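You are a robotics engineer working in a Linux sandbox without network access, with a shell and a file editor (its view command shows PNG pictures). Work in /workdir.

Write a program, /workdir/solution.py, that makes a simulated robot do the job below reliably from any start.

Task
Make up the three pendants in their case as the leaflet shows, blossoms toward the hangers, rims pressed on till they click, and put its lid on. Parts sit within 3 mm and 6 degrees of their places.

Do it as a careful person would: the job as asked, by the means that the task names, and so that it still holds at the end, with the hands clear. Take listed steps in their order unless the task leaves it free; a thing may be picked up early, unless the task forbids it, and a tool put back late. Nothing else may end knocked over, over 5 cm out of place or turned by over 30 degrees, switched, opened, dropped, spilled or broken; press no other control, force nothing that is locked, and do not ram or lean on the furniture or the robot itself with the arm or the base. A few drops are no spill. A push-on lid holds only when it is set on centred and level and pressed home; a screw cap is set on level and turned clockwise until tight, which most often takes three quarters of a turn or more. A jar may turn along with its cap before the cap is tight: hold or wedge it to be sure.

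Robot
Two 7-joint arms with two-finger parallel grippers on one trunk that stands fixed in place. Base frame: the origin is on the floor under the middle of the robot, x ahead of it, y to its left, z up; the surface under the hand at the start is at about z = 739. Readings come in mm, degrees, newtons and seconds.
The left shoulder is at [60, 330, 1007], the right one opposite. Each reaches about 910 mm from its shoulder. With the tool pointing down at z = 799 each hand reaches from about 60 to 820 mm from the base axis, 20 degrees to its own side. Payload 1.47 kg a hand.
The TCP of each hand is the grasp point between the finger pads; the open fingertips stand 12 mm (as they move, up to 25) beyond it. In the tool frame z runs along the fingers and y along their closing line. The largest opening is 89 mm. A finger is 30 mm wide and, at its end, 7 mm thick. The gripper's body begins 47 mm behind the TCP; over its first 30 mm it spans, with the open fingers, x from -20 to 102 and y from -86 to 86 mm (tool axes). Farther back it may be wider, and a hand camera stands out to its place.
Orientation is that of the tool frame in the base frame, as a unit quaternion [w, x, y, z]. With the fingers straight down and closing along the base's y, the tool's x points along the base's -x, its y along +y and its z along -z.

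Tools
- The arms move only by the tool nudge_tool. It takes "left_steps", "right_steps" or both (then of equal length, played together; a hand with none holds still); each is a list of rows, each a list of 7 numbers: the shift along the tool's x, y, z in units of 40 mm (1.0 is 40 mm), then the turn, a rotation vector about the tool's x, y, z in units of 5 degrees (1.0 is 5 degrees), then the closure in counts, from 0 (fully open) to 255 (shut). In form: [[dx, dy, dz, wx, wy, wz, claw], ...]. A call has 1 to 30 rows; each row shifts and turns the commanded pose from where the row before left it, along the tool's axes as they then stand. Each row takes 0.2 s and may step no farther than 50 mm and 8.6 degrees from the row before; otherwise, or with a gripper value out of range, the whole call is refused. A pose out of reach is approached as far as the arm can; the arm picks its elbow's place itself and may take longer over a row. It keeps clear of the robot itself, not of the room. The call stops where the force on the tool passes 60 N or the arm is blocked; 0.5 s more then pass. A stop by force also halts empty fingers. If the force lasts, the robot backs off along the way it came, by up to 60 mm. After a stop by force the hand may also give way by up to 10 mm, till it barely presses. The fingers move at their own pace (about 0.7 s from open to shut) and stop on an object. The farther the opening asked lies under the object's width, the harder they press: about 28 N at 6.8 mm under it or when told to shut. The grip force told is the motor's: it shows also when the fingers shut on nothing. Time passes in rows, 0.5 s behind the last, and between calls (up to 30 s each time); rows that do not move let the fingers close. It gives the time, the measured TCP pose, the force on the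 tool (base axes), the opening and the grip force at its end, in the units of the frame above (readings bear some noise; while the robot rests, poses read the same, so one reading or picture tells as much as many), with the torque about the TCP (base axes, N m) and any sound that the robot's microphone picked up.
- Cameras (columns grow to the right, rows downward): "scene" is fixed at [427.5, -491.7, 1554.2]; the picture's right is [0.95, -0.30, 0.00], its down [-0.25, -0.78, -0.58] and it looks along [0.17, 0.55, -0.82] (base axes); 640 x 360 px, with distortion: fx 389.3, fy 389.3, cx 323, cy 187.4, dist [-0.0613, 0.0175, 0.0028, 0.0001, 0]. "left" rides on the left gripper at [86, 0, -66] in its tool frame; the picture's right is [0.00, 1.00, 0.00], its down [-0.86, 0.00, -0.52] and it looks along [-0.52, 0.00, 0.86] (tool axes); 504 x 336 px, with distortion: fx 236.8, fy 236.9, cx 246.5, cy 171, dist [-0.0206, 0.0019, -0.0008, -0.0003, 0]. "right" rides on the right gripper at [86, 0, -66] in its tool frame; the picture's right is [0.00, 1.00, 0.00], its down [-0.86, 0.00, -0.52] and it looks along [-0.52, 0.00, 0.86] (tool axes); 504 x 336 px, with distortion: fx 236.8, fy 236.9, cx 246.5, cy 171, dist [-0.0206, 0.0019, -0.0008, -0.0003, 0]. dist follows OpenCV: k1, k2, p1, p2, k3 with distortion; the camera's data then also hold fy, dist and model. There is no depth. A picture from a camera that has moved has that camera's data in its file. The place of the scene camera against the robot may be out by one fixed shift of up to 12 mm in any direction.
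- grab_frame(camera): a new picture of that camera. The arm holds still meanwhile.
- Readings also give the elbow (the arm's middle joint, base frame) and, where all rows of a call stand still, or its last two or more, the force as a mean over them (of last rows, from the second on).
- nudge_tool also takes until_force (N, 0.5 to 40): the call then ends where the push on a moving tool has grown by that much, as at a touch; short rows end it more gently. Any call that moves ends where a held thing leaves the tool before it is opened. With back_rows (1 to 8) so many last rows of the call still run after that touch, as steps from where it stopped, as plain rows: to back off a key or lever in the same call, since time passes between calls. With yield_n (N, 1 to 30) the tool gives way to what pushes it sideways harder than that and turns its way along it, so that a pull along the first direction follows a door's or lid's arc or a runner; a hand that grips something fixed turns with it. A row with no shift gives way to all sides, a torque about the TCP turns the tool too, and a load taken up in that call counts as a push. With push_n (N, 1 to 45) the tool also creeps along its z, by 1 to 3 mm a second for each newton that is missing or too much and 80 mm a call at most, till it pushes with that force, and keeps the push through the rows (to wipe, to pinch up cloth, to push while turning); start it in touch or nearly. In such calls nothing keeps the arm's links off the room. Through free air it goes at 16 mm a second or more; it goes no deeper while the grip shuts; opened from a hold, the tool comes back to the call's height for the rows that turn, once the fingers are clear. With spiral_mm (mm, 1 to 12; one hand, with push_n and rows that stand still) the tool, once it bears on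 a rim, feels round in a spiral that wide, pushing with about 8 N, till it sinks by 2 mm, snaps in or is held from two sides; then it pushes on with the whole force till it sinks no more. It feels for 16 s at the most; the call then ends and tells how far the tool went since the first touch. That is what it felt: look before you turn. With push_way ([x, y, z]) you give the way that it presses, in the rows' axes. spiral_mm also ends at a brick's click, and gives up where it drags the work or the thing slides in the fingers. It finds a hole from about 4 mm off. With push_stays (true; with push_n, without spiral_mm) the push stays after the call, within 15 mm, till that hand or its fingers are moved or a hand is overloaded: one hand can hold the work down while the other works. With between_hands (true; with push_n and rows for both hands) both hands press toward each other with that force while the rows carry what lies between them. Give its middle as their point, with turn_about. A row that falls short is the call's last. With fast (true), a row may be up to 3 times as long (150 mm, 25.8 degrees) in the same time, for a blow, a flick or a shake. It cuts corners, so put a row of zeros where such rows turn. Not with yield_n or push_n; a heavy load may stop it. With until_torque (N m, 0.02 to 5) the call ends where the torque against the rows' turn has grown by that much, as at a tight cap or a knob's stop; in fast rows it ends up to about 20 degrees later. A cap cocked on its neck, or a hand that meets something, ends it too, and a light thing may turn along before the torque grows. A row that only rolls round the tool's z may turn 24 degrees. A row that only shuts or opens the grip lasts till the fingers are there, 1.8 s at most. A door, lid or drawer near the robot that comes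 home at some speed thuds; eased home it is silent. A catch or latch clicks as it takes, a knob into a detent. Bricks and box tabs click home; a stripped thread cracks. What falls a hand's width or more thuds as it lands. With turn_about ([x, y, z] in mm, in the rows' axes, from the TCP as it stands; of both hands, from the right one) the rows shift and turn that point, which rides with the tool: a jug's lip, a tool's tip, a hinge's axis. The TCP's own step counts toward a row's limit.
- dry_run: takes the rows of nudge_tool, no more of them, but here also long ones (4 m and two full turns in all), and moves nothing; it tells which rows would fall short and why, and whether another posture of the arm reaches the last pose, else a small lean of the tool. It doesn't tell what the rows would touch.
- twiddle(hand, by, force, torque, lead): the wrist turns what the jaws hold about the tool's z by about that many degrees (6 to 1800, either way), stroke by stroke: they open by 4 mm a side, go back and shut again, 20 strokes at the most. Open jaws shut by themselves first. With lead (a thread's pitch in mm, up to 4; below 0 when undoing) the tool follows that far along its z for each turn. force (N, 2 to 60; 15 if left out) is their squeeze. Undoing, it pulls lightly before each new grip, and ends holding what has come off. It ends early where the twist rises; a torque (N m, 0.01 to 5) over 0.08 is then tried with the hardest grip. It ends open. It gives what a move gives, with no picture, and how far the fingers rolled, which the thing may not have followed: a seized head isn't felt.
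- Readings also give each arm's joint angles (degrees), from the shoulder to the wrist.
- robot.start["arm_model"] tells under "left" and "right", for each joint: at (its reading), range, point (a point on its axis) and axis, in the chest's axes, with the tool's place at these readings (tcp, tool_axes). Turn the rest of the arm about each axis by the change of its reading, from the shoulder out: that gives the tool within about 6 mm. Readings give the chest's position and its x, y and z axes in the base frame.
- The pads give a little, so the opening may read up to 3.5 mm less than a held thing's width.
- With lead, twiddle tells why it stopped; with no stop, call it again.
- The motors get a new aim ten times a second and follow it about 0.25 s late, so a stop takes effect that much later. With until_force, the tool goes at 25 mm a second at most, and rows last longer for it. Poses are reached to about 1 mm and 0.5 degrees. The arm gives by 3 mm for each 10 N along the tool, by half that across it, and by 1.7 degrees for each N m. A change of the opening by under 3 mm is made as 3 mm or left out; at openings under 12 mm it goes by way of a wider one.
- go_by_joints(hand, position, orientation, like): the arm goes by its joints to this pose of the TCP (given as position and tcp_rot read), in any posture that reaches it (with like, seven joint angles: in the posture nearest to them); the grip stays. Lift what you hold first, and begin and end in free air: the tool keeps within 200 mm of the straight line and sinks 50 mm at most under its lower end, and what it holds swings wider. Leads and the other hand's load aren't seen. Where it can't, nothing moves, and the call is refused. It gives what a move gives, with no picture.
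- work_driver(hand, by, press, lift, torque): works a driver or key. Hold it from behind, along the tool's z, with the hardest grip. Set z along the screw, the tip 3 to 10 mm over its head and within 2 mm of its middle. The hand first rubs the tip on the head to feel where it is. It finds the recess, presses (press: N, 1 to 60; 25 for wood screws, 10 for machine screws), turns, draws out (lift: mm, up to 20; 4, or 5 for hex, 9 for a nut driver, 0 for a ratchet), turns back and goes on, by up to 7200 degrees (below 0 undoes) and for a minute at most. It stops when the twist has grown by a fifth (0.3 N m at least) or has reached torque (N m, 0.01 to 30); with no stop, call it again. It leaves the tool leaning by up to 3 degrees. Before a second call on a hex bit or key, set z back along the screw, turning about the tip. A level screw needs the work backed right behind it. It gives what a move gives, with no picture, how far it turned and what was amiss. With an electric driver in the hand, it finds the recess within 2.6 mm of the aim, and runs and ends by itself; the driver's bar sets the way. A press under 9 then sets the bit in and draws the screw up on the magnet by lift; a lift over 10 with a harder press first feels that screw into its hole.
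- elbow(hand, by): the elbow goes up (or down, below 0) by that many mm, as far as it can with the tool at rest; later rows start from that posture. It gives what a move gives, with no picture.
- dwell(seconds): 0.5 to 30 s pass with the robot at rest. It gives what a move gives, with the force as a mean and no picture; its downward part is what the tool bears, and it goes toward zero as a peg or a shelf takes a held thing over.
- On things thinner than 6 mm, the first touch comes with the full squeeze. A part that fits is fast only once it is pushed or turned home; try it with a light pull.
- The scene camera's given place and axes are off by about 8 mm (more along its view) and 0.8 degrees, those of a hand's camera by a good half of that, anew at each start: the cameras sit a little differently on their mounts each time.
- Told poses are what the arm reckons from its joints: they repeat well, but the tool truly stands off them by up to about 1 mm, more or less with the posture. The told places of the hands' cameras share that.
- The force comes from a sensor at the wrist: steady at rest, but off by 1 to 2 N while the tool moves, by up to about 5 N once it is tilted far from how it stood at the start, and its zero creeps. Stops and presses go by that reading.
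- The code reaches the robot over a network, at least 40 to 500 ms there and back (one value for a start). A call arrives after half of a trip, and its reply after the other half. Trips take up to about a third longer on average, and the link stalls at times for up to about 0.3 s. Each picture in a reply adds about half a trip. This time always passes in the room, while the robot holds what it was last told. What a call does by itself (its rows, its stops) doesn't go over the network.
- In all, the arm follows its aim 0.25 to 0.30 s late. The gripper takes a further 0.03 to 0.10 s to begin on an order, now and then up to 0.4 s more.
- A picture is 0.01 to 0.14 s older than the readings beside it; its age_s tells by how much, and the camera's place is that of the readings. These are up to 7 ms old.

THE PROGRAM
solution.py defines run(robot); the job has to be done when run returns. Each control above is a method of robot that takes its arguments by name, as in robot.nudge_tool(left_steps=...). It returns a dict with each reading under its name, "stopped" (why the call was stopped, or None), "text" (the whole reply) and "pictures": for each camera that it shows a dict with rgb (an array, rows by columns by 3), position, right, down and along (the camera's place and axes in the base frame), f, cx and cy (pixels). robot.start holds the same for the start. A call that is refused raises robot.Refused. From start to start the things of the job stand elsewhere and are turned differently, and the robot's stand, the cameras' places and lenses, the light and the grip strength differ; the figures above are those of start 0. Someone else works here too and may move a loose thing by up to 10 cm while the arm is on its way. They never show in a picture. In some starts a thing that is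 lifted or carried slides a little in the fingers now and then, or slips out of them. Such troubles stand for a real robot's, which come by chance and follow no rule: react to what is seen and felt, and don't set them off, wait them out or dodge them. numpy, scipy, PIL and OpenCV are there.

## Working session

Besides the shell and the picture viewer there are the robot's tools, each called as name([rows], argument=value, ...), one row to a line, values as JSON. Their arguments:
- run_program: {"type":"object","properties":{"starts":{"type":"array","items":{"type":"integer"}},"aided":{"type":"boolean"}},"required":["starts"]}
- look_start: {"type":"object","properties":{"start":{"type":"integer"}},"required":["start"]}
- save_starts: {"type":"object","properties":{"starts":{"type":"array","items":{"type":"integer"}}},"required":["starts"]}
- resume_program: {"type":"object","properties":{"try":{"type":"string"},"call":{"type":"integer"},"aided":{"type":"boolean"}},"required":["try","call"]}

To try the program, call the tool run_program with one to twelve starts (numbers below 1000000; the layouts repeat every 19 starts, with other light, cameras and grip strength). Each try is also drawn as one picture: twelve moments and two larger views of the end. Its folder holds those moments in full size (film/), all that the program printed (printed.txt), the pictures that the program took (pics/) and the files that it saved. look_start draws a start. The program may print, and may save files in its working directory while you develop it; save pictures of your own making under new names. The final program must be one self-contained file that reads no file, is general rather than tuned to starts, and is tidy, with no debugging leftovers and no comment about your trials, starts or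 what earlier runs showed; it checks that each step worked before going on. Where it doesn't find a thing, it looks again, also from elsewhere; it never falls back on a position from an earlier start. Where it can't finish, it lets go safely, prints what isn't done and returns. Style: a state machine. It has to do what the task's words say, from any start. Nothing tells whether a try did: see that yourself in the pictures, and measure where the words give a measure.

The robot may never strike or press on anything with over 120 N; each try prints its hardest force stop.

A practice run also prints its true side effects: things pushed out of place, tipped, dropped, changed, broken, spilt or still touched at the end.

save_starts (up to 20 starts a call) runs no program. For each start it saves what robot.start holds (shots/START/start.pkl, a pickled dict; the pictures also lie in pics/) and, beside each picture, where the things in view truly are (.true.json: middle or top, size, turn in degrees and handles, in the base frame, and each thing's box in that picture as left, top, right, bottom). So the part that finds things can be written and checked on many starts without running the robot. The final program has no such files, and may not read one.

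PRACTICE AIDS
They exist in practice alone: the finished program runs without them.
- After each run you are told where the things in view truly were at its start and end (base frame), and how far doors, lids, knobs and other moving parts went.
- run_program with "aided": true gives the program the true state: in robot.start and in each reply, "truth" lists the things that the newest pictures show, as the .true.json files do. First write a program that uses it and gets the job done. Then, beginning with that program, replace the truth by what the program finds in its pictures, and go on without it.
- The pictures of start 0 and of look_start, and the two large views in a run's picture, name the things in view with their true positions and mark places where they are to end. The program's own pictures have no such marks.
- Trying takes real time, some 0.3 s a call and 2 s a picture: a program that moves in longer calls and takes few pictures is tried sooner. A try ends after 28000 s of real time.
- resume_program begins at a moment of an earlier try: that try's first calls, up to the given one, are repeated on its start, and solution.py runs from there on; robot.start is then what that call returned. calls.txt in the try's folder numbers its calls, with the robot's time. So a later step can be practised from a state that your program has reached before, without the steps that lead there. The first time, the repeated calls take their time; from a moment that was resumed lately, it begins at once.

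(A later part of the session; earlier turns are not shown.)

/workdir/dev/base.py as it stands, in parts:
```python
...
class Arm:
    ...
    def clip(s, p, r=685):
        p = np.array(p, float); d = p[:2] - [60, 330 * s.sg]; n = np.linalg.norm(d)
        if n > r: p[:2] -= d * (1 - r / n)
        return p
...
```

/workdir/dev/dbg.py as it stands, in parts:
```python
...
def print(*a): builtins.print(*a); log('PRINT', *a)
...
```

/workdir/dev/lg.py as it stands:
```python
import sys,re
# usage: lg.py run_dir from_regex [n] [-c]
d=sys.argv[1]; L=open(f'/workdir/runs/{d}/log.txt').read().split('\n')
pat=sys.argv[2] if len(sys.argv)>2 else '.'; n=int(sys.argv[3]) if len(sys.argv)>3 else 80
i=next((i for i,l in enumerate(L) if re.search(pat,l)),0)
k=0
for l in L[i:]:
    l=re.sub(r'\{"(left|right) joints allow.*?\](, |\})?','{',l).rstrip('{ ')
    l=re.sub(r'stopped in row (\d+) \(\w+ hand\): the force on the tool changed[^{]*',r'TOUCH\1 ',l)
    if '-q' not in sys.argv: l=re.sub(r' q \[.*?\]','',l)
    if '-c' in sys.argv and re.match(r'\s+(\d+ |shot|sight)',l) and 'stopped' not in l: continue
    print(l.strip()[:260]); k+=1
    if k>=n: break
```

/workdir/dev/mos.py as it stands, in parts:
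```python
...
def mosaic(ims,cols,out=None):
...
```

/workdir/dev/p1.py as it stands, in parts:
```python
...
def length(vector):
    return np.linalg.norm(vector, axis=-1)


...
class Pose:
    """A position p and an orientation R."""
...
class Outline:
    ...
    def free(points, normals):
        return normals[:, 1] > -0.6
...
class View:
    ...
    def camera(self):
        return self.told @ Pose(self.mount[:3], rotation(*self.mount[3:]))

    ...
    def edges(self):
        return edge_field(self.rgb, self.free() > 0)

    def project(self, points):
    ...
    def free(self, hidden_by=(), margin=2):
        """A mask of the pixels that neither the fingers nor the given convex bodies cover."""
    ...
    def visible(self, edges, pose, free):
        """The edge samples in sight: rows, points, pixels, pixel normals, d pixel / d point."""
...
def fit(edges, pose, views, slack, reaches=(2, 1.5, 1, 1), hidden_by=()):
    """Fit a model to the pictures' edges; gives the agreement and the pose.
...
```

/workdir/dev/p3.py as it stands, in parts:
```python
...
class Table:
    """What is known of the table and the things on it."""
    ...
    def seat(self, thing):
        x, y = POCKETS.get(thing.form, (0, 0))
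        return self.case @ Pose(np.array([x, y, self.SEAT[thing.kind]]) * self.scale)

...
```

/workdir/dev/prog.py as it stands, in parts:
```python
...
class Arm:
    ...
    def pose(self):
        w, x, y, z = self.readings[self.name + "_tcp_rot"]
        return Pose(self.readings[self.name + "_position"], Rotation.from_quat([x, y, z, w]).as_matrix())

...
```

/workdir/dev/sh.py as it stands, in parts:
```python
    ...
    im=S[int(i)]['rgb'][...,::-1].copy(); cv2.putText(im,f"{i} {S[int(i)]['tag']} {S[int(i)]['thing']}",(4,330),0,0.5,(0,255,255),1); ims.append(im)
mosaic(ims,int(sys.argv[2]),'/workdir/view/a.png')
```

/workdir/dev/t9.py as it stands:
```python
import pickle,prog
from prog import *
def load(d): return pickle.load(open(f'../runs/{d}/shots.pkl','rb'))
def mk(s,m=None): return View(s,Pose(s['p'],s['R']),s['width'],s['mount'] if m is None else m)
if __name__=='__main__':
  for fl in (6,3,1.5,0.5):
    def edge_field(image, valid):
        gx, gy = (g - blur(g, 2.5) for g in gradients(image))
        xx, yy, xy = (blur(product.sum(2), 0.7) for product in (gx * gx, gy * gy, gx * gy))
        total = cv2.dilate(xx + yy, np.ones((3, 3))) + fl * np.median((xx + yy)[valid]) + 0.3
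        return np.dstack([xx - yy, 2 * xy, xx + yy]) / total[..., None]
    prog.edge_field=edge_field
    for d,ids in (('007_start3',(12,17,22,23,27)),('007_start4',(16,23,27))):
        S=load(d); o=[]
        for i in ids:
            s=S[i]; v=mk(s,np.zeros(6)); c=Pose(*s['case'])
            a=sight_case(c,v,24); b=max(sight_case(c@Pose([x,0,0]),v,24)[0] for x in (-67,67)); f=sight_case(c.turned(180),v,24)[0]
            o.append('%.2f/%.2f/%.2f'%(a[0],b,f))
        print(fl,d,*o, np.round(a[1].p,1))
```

View /workdir/runs/008_start4/film.png

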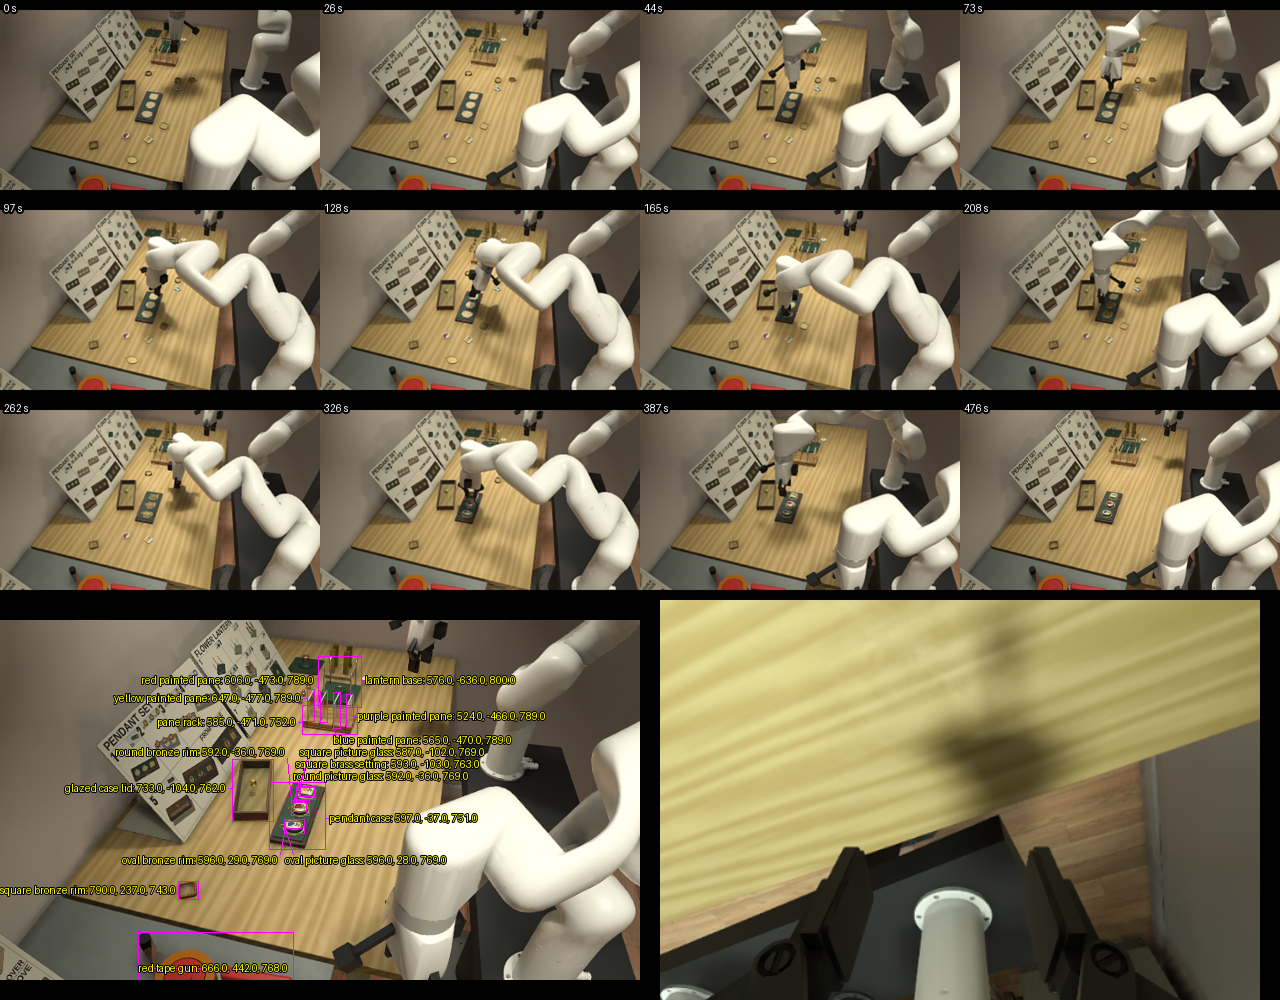

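```bash
cd /workdir/dev && python lg.py 008_start4 '== insert oval rim' 18; echo ....;  python lg.py 008_start4 '== insert round rim' 24; echo; echo START3; python lg.py 008_start3 '== insert oval rim' 18; echo ....;  python lg.py 008_start3 '== insert round rim' 24; grep -A6 '== insert' ../runs/008_start4/log.txt | grep -E 'insert|until' | cut -c1-150;  grep -A6 '== insert' ../runs/008_start3/log.txt | grep -E 'insert|until|spiral' | cut -c1-150
```

```text
== insert oval rim
186 367.2 nu r 9  [594.9, 28.9, 797.5] F [0.5, 0.0, 0.2]  w 37.6
187 370.0 nu r 11 {'until_force': 4.0} [594.9, 29.1, 792.5] F [0.6, -0.1, 1.1] ('T', [0.01, 0.1, 0.0]) w 37.6 TOUCH11
188 371.7 nu r 2  [594.9, 29.1, 792.5] F [0.6, 0.0, 0.3]  w 46.0
189 373.2 nu r 4  [594.4, 28.8, 816.1] F [0.7, 0.1, 0.2]  w 46.0
== press oval rim
190 374.9 nu r 5  [593.6, 28.6, 803.1] F [0.6, 0.0, 0.4]  w 28.1
191 377.5 nu r 12 {'until_force': 4.0} [593.7, 29.0, 798.9] F [0.6, -0.1, 1.5] ('T', [0.01, 0.11, 0.0]) w 28.1 TOUCH9
192 380.8 nu r 10 {'push_n': 45} [595.5, 31.8, 797.1] F [-19.9, -11.5, 45.8] ('T', [-0.63, 0.57, -0.22]) w 28.5  {'heard': 'snap'}
TEXT clock: 380.8 | heard: snap
193 382.7 nu r 4  [595.3, 29.3, 798.1] F [0.4, 0.2, 1.8]  w 23.9 stopped in row 4 (right hand): the held thing left the tool; the commanded pose is now the measured one
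PRINT press: the right arm did not get there (stopped in row 4 (right hand): the held thing left the tool; the commanded pose is now the measured one)
== recover oval rim
194 383.9 nu r 2  [595.1, 30.2, 797.9] F [0.5, 0.7, 2.4]  w 31.9
195 385.5 nu r 4  [595.4, 29.5, 836.8] F [0.5, 0.1, 0.2]  w 31.9
== survey oval rim
196 387.2 nu r 5  [595.2, 29.5, 929.1] F [0.6, 0.1, 0.2]  w 66.1
197 389.7 go r 0  [329.6, -470.2, 977.6] F [0.6, 0.1, 0.4]  w 66.1
....
== insert round rim
234 450.8 nu r 9  [591.4, -36.2, 796.0] F [0.6, -0.1, 0.7]  w 44.1
235 453.3 nu r 10 {'until_force': 4.0} [591.8, -36.1, 791.1] F [0.5, -0.1, 0.4] ('T', [0.03, 0.07, 0.0]) w 44.1 TOUCH9 {'heard': 'snap'}
TEXT clock: 453.3 | heard: snap | TOUCH9
236 454.6 nu r 2  [591.9, -36.0, 791.5] F [0.5, -0.1, 1.0]  w 52.1
237 456.2 nu r 4  [591.9, -36.7, 815.1] F [0.5, 0.0, 0.7]  w 52.1
== press round rim
238 457.9 nu r 5  [590.9, -36.4, 802.9] F [0.6, 0.0, 0.8]  w 33.1
239 460.5 nu r 12 {'until_force': 4.0} [591.4, -36.0, 797.7] F [0.4, -0.2, 1.4] ('T', [0.0, 0.08, 0.0]) w 33.1 TOUCH10
240 463.3 nu r 10 {'push_n': 45} [592.7, -35.0, 797.3] F [-19.6, -11.4, 45.0] ('T', [-0.38, 0.55, -0.04]) w 30.8
TEXT clock: 463.3
241 465.4 nu r 4  [592.9, -36.3, 797.3] F [2.4, -0.2, 11.8]  w 30.0
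PRINT press: the right arm did not get there (fell short)
== recover round rim
242 468.2 nu r 2  [592.8, -36.5, 797.7] F [0.5, 0.0, 0.6]  w 37.6
243 469.8 nu r 4  [589.7, -37.4, 827.8] F [0.4, -0.1, 0.6]  w 37.6
PRINT recover: the right arm did not get there (fell short)
== recover round rim
244 471.1 nu r 2  [589.7, -37.5, 827.6] F [0.5, -0.2, 0.6]  w 45.6
245 472.6 nu r 4  [589.9, -37.8, 867.6] F [0.7, 0.1, 0.7]  w 45.6
== finish round rim
246 474.1 nu r 4  [590.4, -37.2, 928.2] F [0.5, 0.1, 0.7]  w 65.7
247 476.2 go r 0  [329.6, -470.3, 977.9] F [0.5, 0.2, 0.8]  w 65.7
PRINT Not done: oval rim, round rim, square rim, lid

START3
== insert oval rim
188 414.4 nu r 9  [564.6, 31.4, 807.6] F [0.3, 0.1, 0.5]  w 37.6
189 417.3 nu r 11 {'until_force': 4.0} [565.0, 31.6, 801.8] F [0.7, 0.6, 1.2] ('T', [-0.07, 0.1, 0.0]) w 37.6 TOUCH10
190 418.7 nu r 2  [565.0, 31.6, 801.7] F [0.4, 0.5, 0.5]  w 45.6
191 420.4 nu r 4  [564.5, 31.6, 826.0] F [0.5, 0.3, 0.7]  w 45.6
== press oval rim
192 422.3 nu r 5  [564.1, 31.1, 812.1] F [0.3, 0.3, 0.8]  w 27.6
193 424.9 nu r 12 {'until_force': 4.0} [564.8, 31.7, 808.3] F [0.3, 0.3, 1.3] ('T', [-0.05, 0.06, 0.0]) w 27.6 TOUCH9
194 428.5 nu r 10 {'push_n': 45} [567.8, 36.7, 806.2] F [-11.0, -6.0, 39.4] ('T', [-0.53, 0.27, -0.37]) w 26.0  {'heard': 'snap'}
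TEXT clock: 428.5 | heard: snap
195 431.3 nu r 4  [565.6, 30.8, 806.8] F [0.4, 0.8, 2.6]  w 27.6 stopped in row 4 (right hand): the held thing left the tool; the commanded pose is now the measured one
PRINT press: the right arm did not get there (stopped in row 4 (right hand): the held thing left the tool; the commanded pose is now the measured one)
== recover oval rim
196 432.8 nu r 2  [566.0, 30.3, 805.6] F [0.4, 0.4, 0.8]  w 35.6
197 434.5 nu r 4  [565.3, 30.4, 845.6] F [0.4, 0.3, 0.6]  w 35.6
== survey oval rim
198 436.3 nu r 5  [565.5, 30.3, 937.3] F [0.5, 0.1, 0.7]  w 66.8
199 439.5 go r 0  [331.0, -469.9, 987.9] F [0.5, 0.4, 0.5]  w 66.8
....
== insert round rim
236 505.6 nu r 9  [566.0, -34.3, 805.7] F [0.0, 0.3, 0.5]  w 43.6
237 508.4 nu r 11 {'until_force': 4.0} [566.6, -33.7, 800.7] F [0.1, 0.2, 1.4] ('T', [-0.02, 0.04, -0.02]) w 43.6 TOUCH10
238 525.8 nu r 6 {'push_n': 20, 'spiral_mm': 2.5} [567.5, -32.5, 800.5] F [-1.9, 1.9, 6.6] ('T', [-0.04, 0.09, -0.01]) w 43.6  {'the right tool went since the first touch': [1.0, 1.3, -0.1]}
TEXT clock: 525.8 | the right tool went since the first touch: [1.0, 1.3, -0.1]
239 527.8 nu r 2  [567.4, -32.7, 800.5] F [0.2, 0.3, 0.6]  w 51.6
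240 529.4 nu r 4  [568.0, -35.6, 820.6] F [0.0, 0.2, 0.8]  w 51.6
== press round rim
241 531.1 nu r 4  [566.2, -33.5, 811.8] F [-0.2, 0.1, 0.7]  w 32.4
242 533.7 nu r 12 {'until_force': 4.0} [566.5, -33.6, 807.7] F [0.0, 0.2, 1.6] ('T', [-0.03, 0.03, 0.0]) w 32.4 TOUCH9
243 537.3 nu r 10 {'push_n': 45} [569.7, -32.7, 805.8] F [-16.1, -10.6, 43.1] ('T', [-0.3, 0.38, 0.0]) w 31.6  {'heard': 'snap'}
TEXT clock: 537.3 | heard: snap
244 538.9 nu r 4  [567.5, -33.0, 806.3] F [3.4, 1.3, 9.6]  w 30.4
PRINT press: the right arm did not get there (fell short)
== recover round rim
245 541.2 nu r 2  [567.3, -32.9, 807.0] F [0.0, 0.0, 0.5]  w 38.0
246 543.0 nu r 4  [564.1, -35.1, 838.1] F [0.1, 0.1, 0.7]  w 38.0
PRINT recover: the right arm did not get there (fell short)
== recover round rim
247 544.6 nu r 2  [564.1, -35.1, 838.0] F [0.0, 0.1, 0.7]  w 46.0
248 546.3 nu r 4  [563.9, -35.8, 878.1] F [0.0, 0.2, 0.5]  w 46.0
== finish round rim
249 548.0 nu r 4  [563.7, -34.8, 937.7] F [-0.1, 0.1, 0.7]  w 66.0
250 550.2 go r 0  [329.4, -470.3, 987.4] F [0.1, 0.3, 0.4]  w 66.0
== insert oval setting
    82 167.1 nu l 9 {'until_force': 4.0} [594.5, 28.4, 788.9] F [-0.5, 0.4, 0.0] ('T', [-0.01, 0.03, 0.0]) w 33.8 q [10, 42, 24, 91, -21, 51, 39] stop
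== insert round setting
    101 203.4 nu r 10 {'until_force': 4.0} [589.8, -36.4, 786.6] F [0.2, -0.4, 0.6] ('T', [0.05, 0.03, -0.01]) w 38.8 q [7, 42, 27, 92, -23, 51, -135]
== insert square setting
    117 233.2 nu r 9 {'until_force': 4.0} [585.7, -102.7, 788.2] F [0.1, -0.1, 0.1] ('T', [0.05, 0.04, 0.0]) w 36.1 q [26, 32, -3, 104, 3, 44, 27] sto
== insert oval glass
    137 275.9 nu l 11 {'until_force': 4.0} [595.2, 28.2, 792.3] F [0.1, 0.5, 0.1] ('T', [-0.07, 0.03, -0.01]) w 30.0 q [32, 39, -4, 91, 3, 50, 24] sto
== insert round glass
    153 304.1 nu l 11 {'until_force': 4.0} [590.4, -37.6, 791.8] F [0.2, 0.1, 0.1] ('T', [-0.03, 0.0, -0.01]) w 35.0 q [30, 46, 6, 80, -6, 55, -10] st
== insert square glass
    169 332.0 nu l 11 {'until_force': 4.0} [586.0, -103.0, 793.0] F [0.0, 0.5, 0.8] ('T', [-0.06, 0.03, -0.01]) w 31.5 q [31, 55, 15, 65, -14, 62, -49
== insert oval rim
    187 370.0 nu r 11 {'until_force': 4.0} [594.9, 29.1, 792.5] F [0.6, -0.1, 1.1] ('T', [0.01, 0.1, 0.0]) w 37.6 q [31, 45, 4, 80, -3, 55, 39] stoppe
== insert round rim
    235 453.3 nu r 10 {'until_force': 4.0} [591.8, -36.1, 791.1] F [0.5, -0.1, 0.4] ('T', [0.03, 0.07, 0.0]) w 44.1 q [22, 38, 8, 93, -8, 49, 5] stopp
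== insert oval setting
    84 179.7 nu r 10 {'until_force': 4.0} [562.0, 30.3, 796.7] F [0.2, 0.1, 0.6] ('T', [0.0, 0.05, 0.02]) w 33.5 q [23, 40, 16, 90, -14, 51, 42] stopp
== insert round setting
    102 219.6 nu l 10 {'until_force': 4.0} [563.0, -34.9, 794.9] F [0.4, -0.2, 0.3] ('T', [0.01, 0.03, 0.0]) w 38.4 q [26, 41, 13, 89, -12, 51, 47] st
== insert square setting
    120 256.5 nu r 9 {'until_force': 4.0} [567.5, -100.2, 797.5] F [0.2, -0.2, 0.4] ('T', [0.04, 0.05, 0.0]) w 35.6 q [11, 30, 14, 108, -10, 44, 28] s
    121 274.2 nu r 6 {'push_n': 10, 'spiral_mm': 2.5} [568.2, -98.2, 795.1] F [-3.2, -3.0, 8.5] ('T', [-0.23, 0.23, -0.03]) w 35.6 q [13, 30, 13, 107,
== insert oval glass
    137 308.6 nu r 11 {'until_force': 4.0} [565.0, 31.8, 801.1] F [0.1, -0.1, 0.7] ('T', [0.04, 0.03, -0.01]) w 29.6 q [28, 40, 10, 88, -9, 52, 39] st
== insert round glass
    155 347.6 nu l 11 {'until_force': 4.0} [566.5, -34.3, 800.2] F [0.1, 0.4, 1.0] ('T', [-0.04, 0.03, 0.01]) w 34.8 q [5, 50, 42, 85, -36, 60, -75] s
== insert square glass
    171 380.4 nu l 11 {'until_force': 4.0} [568.1, -99.1, 800.5] F [0.3, 0.3, 1.0] ('T', [-0.06, 0.04, 0.01]) w 31.6 q [29, 51, 17, 72, -15, 60, 52] s
== insert oval rim
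    189 417.3 nu r 11 {'until_force': 4.0} [565.0, 31.6, 801.8] F [0.7, 0.6, 1.2] ('T', [-0.07, 0.1, 0.0]) w 37.6 q [24, 41, 15, 88, -12, 53, 42] stop
== insert round rim
    237 508.4 nu r 11 {'until_force': 4.0} [566.6, -33.7, 800.7] F [0.1, 0.2, 1.4] ('T', [-0.02, 0.04, -0.02]) w 43.6 q [19, 34, 13, 99, -10, 48, 4] s
    238 525.8 nu r 6 {'push_n': 20, 'spiral_mm': 2.5} [567.5, -32.5, 800.5] F [-1.9, 1.9, 6.6] ('T', [-0.04, 0.09, -0.01]) w 43.6 q [20, 34, 13, 99, -
```

```bash
cd /workdir/dev && python lg.py 008_start3 '== find' 330 -c | grep -E 'ERR|TRUE|plan|PRINT|goal|found|TEXT' | cut -c1-170; python - <<'E'
from t9 import *
for d in ('008_start3','008_start4'):
    S=load(d)
    print(d,[(i,s['tag'],s['thing']) for i,s in enumerate(S) if s['tag'] in('check','aim')])
    print([ (t['name'],t['centre'],t['foot_top_z'],t['yaw']) for t in S[-1]['truth'] if 'rim' in t['name'] or 'setting' in t['name'] or 'picture' in t['name'] or 'case' in t['name']])
E
```

```text
found oval setting False ([1.1, 0.4], -0.0, 1.7, 'tilt', 0.0, 0)
found round setting False ([0.8, -0.5], 0.8, -1.0, 'tilt', 0.0, 0)
found square setting False ([0.9, 1.1], 0.8, 0.3, 'tilt', 0.0, 0)
found oval glass False ([0.1, 0.5], 0.7, -0.9, 'tilt', 0.0, 0)
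found round glass False ([-0.7, 0.4], 0.6, 0.5, 'tilt', 0.0, 0)
found square glass False ([-0.1, -0.7], 0.6, 1.1, 'tilt', 0.0, 0)
found oval rim False ([-0.6, 0.0], 0.5, -1.4, 'tilt', 0.0, 0)
found round rim False ([-0.1, 0.4], 0.9, 0.0, 'tilt', 0.0, 0)
found square rim False ([-0.3, -0.2], 1.0, 0.0, 'tilt', 0.0, 0)
found lid False ([0.4, 0.8], 1.1, 0.1, 'tilt', 0.0, 0)
plan oval setting right roll 6 grip -90 tilt 0 turn 0 spot None
ERR look oval setting ([0.9, 0.8], 0.4, -1.4, 'tilt', 0.0, 0)
ERR held oval setting ([0.6, 0.5], 0.9, -0.4, 'tilt', 0.4, 0) [-0.84, -0.58, 28.04]
ERR held oval setting ([0.7, 0.8], 1.4, -0.6, 'tilt', 0.3, 1) [-0.62, -0.43, 27.99]
goal [561.57, 30.69, 768.54] tool [561.92, 30.39, 796.53]
ERR check oval setting ([1.4, -0.1], 0.4, -0.5, 'tilt', 0.8, 0)
TRUE seat-minus-thing oval setting ([-0.8, -0.6], -0.4, 0.0, 'tilt', 0.0, 0) [768.0, 776.0] case [569.0, -35.0, 759.0] -87.0
plan round setting left roll -33 grip -90 tilt 0 turn 0 spot None
ERR look round setting ([0.2, -0.5], 1.2, -0.1, 'tilt', 0.0, 0)
ERR held round setting ([-0.2, -0.7], 1.4, 0.4, 'tilt', 0.4, 0) [0.36, -0.27, 25.79]
ERR held round setting ([0.4, 0.5], 1.0, -0.2, 'tilt', 0.4, 0) [0.33, -0.03, 25.6]
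goal [563.37, -34.68, 768.06] tool [562.7, -34.87, 793.65]
ERR check round setting ([0.5, 0.4], 0.7, 1.0, 'tilt', 0.8, 0)
TRUE seat-minus-thing round setting ([-0.4, 0.0], -0.4, 0.0, 'tilt', 0.0, 0) [768.0, 776.0] case [569.0, -35.0, 759.0] -87.0
plan square setting right roll 15 grip -90 tilt 0 turn 0 spot None
ERR look square setting ([1.5, 1.0], 0.7, -0.1, 'tilt', 0.0, 0)
ERR held square setting ([0.5, 0.6], 0.8, -0.5, 'tilt', 0.0, 0) [0.07, 0.13, 27.52]
ERR held square setting ([1.0, 0.5], 0.5, -0.1, 'tilt', 0.4, 0) [-0.03, -0.17, 27.3]
goal [567.2, -100.38, 768.31] tool [567.01, -100.6, 795.61]
TEXT clock: 274.2 | the right tool went since the first touch: [0.7, 2.0, -0.4]
ERR check square setting ([-0.1, -1.3], 0.6, 0.2, 'tilt', 7.4, 0)
TRUE seat-minus-thing square setting ([-0.1, -0.4], -0.4, 0.0, 'tilt', 0.0, 0) [768.0, 776.0] case [571.0, -33.0, 759.0] -88.0
plan oval glass right roll 73 grip -90 tilt 0 turn 0 spot None
ERR look oval glass ([0.5, 0.7], 0.8, -0.1, 'tilt', 0.0, 0)
ERR held oval glass ([0.1, 0.2], 0.5, 1.6, 'tilt', 0.1, 0) [-0.1, -0.24, 28.1]
ERR held oval glass ([-0.1, 0.1], 0.9, 0.0, 'tilt', 0.2, 0) [-0.48, -0.21, 28.1]
goal [564.46, 31.35, 771.66] tool [564.87, 31.12, 799.76]
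ERR check oval glass ([-0.4, -0.5], 0.9, 0.7, 'tilt', 2.2, 0)
TRUE seat-minus-thing oval glass ([-1.9, 0.2], 0.0, 0.0, 'tilt', 0.0, 0) [771.0, 783.0] case [571.0, -33.0, 759.0] -88.0
plan round glass left roll 24 grip 135 tilt 0 turn 0 spot None
ERR look round glass ([-0.9, 0.4], 0.8, -1.0, 'tilt', 0.0, 0)
ERR held round glass ([-0.9, -0.2], 0.4, -0.0, 'tilt', 0.0, 0) [0.29, 0.13, 27.18]
ERR held round glass ([-0.9, -0.3], 1.4, -1.0, 'tilt', 0.4, 0) [0.5, 0.16, 26.91]
goal [565.19, -34.04, 771.49] tool [565.85, -33.62, 798.39]
ERR check round glass ([-0.2, -0.2], 2.7, -0.8, 'tilt', 1.8, 0)
TRUE seat-minus-thing round glass ([-0.6, 0.8], 0.0, -2.0, 'tilt', 0.0, 0) [771.0, 783.0] case [571.0, -33.0, 759.0] -88.0
plan square glass left roll -14 grip -90 tilt 0 turn 0 spot None
ERR look square glass ([-0.2, -0.5], 0.9, 0.6, 'tilt', 0.0, 0)
ERR held square glass ([-0.3, -0.2], 1.0, 0.2, 'tilt', 0.1, 0) [-0.34, -0.21, 27.24]
ERR held square glass ([-0.4, -0.1], 1.3, 0.1, 'tilt', 0.1, 0) [-0.31, -0.01, 27.24]
goal [567.39, -99.06, 771.56] tool [567.65, -99.07, 798.8]
ERR check square glass ([-0.3, 0.1], 1.3, 0.3, 'tilt', 2.2, 0)
TRUE seat-minus-thing square glass ([-0.3, 0.4], 0.0, -2.0, 'tilt', 0.0, 0) [771.0, 783.0] case [571.0, -33.0, 759.0] -88.0
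plan oval rim right roll -2 grip 90 tilt 0 turn 180 spot None
ERR look oval rim ([0.1, 0.0], 0.7, -1.2, 'tilt', 0.0, 0)
ERR held oval rim ([0.5, -0.1], 0.3, -0.1, 'tilt', 0.3, 0) [-0.01, -0.22, 27.95]
ERR held oval rim ([-0.0, -0.1], 0.6, -0.0, 'tilt', 0.1, 0) [-0.55, -0.37, 28.12]
goal [564.35, 31.75, 772.04] tool [565.02, 31.47, 800.16]
TEXT clock: 428.5 | heard: snap
PRINT press: the right arm did not get there (stopped in row 4 (right hand): the held thing left the tool; the commanded pose is now the measured one)
found oval setting True ([-1.6, -0.4], 0.4, 1.5, 'tilt', 0.8, 0)
found round setting True ([-1.5, -0.6], 0.7, 1.0, 'tilt', 0.8, 0)
found square setting True ([-0.2, -1.2], 0.6, -0.8, 'tilt', 7.4, 0)
found oval glass True ([0.6, 0.5], 0.9, 1.7, 'tilt', 2.2, 0)
found round glass True ([-0.2, -0.2], 2.7, -0.8, 'tilt', 1.8, 0)
found square glass True ([-0.3, 0.1], 1.3, 0.3, 'tilt', 2.2, 0)
found oval rim False ([97.1, -645.7], -24.5, 31.0, 'tilt', 0.0, 0)
found round rim False ([-0.2, 0.4], 0.6, 0.0, 'tilt', 0.0, 0)
found square rim False ([-0.8, -0.4], 0.5, 0.2, 'tilt', 0.0, 0)
found lid False ([0.0, 0.5], 1.0, -0.0, 'tilt', 0.0, 0)
plan round rim right roll -8 grip 180 tilt 0 turn 120 spot None
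ERR look round rim ([0.2, 0.3], 0.8, 0.0, 'tilt', 0.0, 0)
ERR held round rim ([0.9, -0.3], 0.3, -0.0, 'tilt', 0.1, 0) [-0.21, -0.25, 26.7]
ERR held round rim ([0.2, -0.1], 0.2, 0.0, 'tilt', 0.2, 0) [-0.05, 0.27, 26.67]
goal [566.5, -34.27, 771.9] tool [566.38, -34.12, 798.57]
TEXT clock: 525.8 | the right tool went since the first touch: [1.0, 1.3, -0.1]
TEXT clock: 537.3 | heard: snap
PRINT press: the right arm did not get there (fell short)
PRINT recover: the right arm did not get there (fell short)
PRINT Not done: oval rim, round rim, square rim, lid
008_start3 [(34, 'aim', 'oval setting'), (35, 'check', 'oval setting'), (38, 'aim', 'round setting'), (39, 'check', 'round setting'), (42, 'aim', 'square setting'), (43, 'check', 'square setting'), (46, 'aim', 'oval glass'), (47, 'check', 'oval glass'), (50, 'aim', 'round glass'), (51, 'check', 'round glass'), (54, 'aim', 'square glass'), (55, 'check', 'square glass'), (58, 'aim', 'oval rim'), (73, 'aim', 'round rim')]
[('pendant case', [571.0, -33.0, 759.0], [747.0, 772.0], -88.0), ('oval brass setting', [570.0, 31.0, 772.0], [768.0, 776.0], -89.0), ('oval picture glass', [564.0, 31.0, 777.0], [771.0, 783.0], -89.0), ('round brass setting', [572.0, -34.0, 772.0], [768.0, 776.0], -87.0), ('round picture glass', [566.0, -34.0, 777.0], [771.0, 783.0], -86.0), ('square brass setting', [574.0, -98.0, 772.0], [768.0, 776.0], -87.0), ('square picture glass', [568.0, -99.0, 777.0], [771.0, 783.0], -86.0), ('glazed case lid', [692.0, -13.0, 770.0], [747.0, 793.0], -85.0), ('oval bronze rim', [564.0, 31.0, 777.0], [772.0, 781.0], 91.0), ('round bronze rim', [526.0, -57.0, 804.0], [800.0, 809.0], 71.0), ('square bronze rim', [674.0, 243.0, 752.0], [747.0, 756.0], -130.0)]
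008_start4 [(34, 'aim', 'oval setting'), (35, 'check', 'oval setting'), (38, 'aim', 'round setting'), (39, 'check', 'round setting'), (42, 'aim', 'square setting'), (43, 'check', 'square setting'), (46, 'aim', 'oval glass'), (47, 'check', 'oval glass'), (50, 'aim', 'round glass'), (51, 'check', 'round glass'), (54, 'aim', 'square glass'), (55, 'check', 'square glass'), (58, 'aim', 'oval rim'), (73, 'aim', 'round rim')]
[('pendant case', [596.0, -37.0, 751.0], [739.0, 764.0], -94.0), ('oval brass setting', [601.0, 28.0, 763.0], [759.0, 767.0], -92.0), ('oval picture glass', [595.0, 28.0, 769.0], [763.0, 775.0], -93.0), ('round brass setting', [597.0, -37.0, 763.0], [759.0, 767.0], -92.0), ('round picture glass', [591.0, -36.0, 769.0], [763.0, 775.0], -93.0), ('square brass setting', [593.0, -103.0, 763.0], [759.0, 767.0], -95.0), ('square picture glass', [587.0, -102.0, 769.0], [763.0, 775.0], -96.0), ('glazed case lid', [733.0, -104.0, 762.0], [739.0, 785.0], -79.0), ('oval bronze rim', [595.0, 28.0, 769.0], [764.0, 773.0], 88.0), ('round bronze rim', [550.0, -57.0, 795.0], [790.0, 800.0], -9.0), ('square bronze rim', [790.0, 237.0, 743.0], [739.0, 748.0], 23.0)]
```

```bash
cd /workdir/dev && cat mos.py; sed -n 1,40p t6.py; cat > ov.py <<'E'
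from t9 import *
from mos import mosaic
def crop(v,pose,edges=None,r=34,k=5,free=None):
    c=v.project(pose.p[None]+[0,0,4])[0]; d=length(v.camera.p-pose.p); R=int(r*v.picture['f']/d)
    x0,y0=int(c[0])-R,int(c[1])-R
    M=np.float32([[1,0,-x0],[0,1,-y0]]); im=cv2.warpAffine(np.clip(v.rgb,0,255).astype(np.uint8),M,(2*R,2*R))[...,::-1]
    s=420/(2*R); im=cv2.resize(im,(420,420),interpolation=cv2.INTER_CUBIC).copy()
    if edges is not None:
        _,_,uv,_,_=v.visible(edges,pose,v.free() if free is None else free)
        for u in uv: cv2.circle(im,tuple(((u-[x0,y0]+0.5)*s-0.5).round().astype(int).tolist()),1,(0,0,255),-1)
    return im
E
python - <<'E'
from ov import *
ims=[]
for d in ('008_start4','008_start3'):
  S=load(d)
  for i,f in ((35,'oval'),(39,'round'),(43,'square')):
    s=S[i]; v=mk(s); T=Table(s['z']); T.scale=s['scale']; T.case=Pose(*s['case'])
    t=[x for x in T.parts if x.kind=='setting' and x.form==f][0]
    e=T.edges(t,True); sc,p=fit(e,T.seat(t),[v],(2,0.1,0,4)); print(sc,p.p-T.seat(t).p)
    ims.append(crop(v,p,e,r=30))
mosaic(ims,3,'/workdir/view/a.png')
E
```

```text
import cv2,numpy as np,sys
def mosaic(ims,cols,out=None):
    h=max(i.shape[0] for i in ims); w=max(i.shape[1] for i in ims)
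    rows=(len(ims)+cols-1)//cols
    M=np.zeros((rows*h,cols*w,3),np.uint8)
    for k,i in enumerate(ims):
        if i.ndim==2: i=cv2.cvtColor(i,cv2.COLOR_GRAY2BGR)
        M[k//cols*h:k//cols*h+i.shape[0],k%cols*w:k%cols*w+i.shape[1]]=i
    if out: cv2.imwrite(out,M)
    return M
if __name__=='__main__':
    out,cols,sc=sys.argv[1],int(sys.argv[2]),float(sys.argv[3])
    mosaic([cv2.resize(cv2.imread(f),None,fx=sc,fy=sc,interpolation=cv2.INTER_CUBIC) for f in sys.argv[4:]],cols,out)
from t3 import *
def draw(v,edges,pose,zoom=6,half=45,col=(0,255,0),hidden=()):
    c=v.project(pose([0,0,4.])).round().astype(int)
    im=cv2.copyMakeBorder(v.rgb.astype(np.uint8)[...,::-1],half,half,half,half,0)[c[1]:c[1]+2*half,c[0]:c[0]+2*half]
    im=cv2.resize(im,None,fx=zoom,fy=zoom,interpolation=cv2.INTER_CUBIC)
    for u in v.visible(edges,pose,v.free(hidden))[2]:
        cv2.circle(im,tuple(((u-c+half+.5)*zoom).round().astype(int).tolist()),1,col,-1)
    return im
if __name__=='__main__':
  out=[]
  for st,i in ((14,45),(4,53),(0,22),(4,26)):
    A,M,z,sc=setup(st); s=A[i]
    lab=[(k,n) for k in KINDS for n in SHAPES if tname(k,n)==s['tag']][0]
    tp=tpose(tr(s,s['tag']),z,sc); v=mk(s,M[s['hand']]); e=scaled(part_edges(lab[0],SHAPES[lab[1]]),sc)
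    p=identify(tp.p+[1.5,-1,0],[v],sc,4)[lab][2]
    s2,p2=fit(e,tp,[v],(3,.3,0,5),(1.5,1,1)); print(s2,agreement(e,p,[v]),p2.p-tp.p,p2.yaw-tp.yaw)
    out+=[draw(v,e,p),draw(v,e,p2)]
  mosaic(out[::2]+out[1::2],4,'../view/a.png')
0.5142151205396202 [ 0.63167507 -0.35237227  0.03287432]
0.4212432366357879 [ 0.13281327  0.4769599  -0.00092116]
0.5444644458536267 [0.98410718 0.03751579 0.00901881]
0.5234305308807591 [ 0.77802922 -0.17820707  0.02655988]
0.4631316644065428 [ 0.67249772 -0.27092682  0.02689   ]
0.4751555577655358 [-0.16911097  1.05987357 -0.00559408]
```

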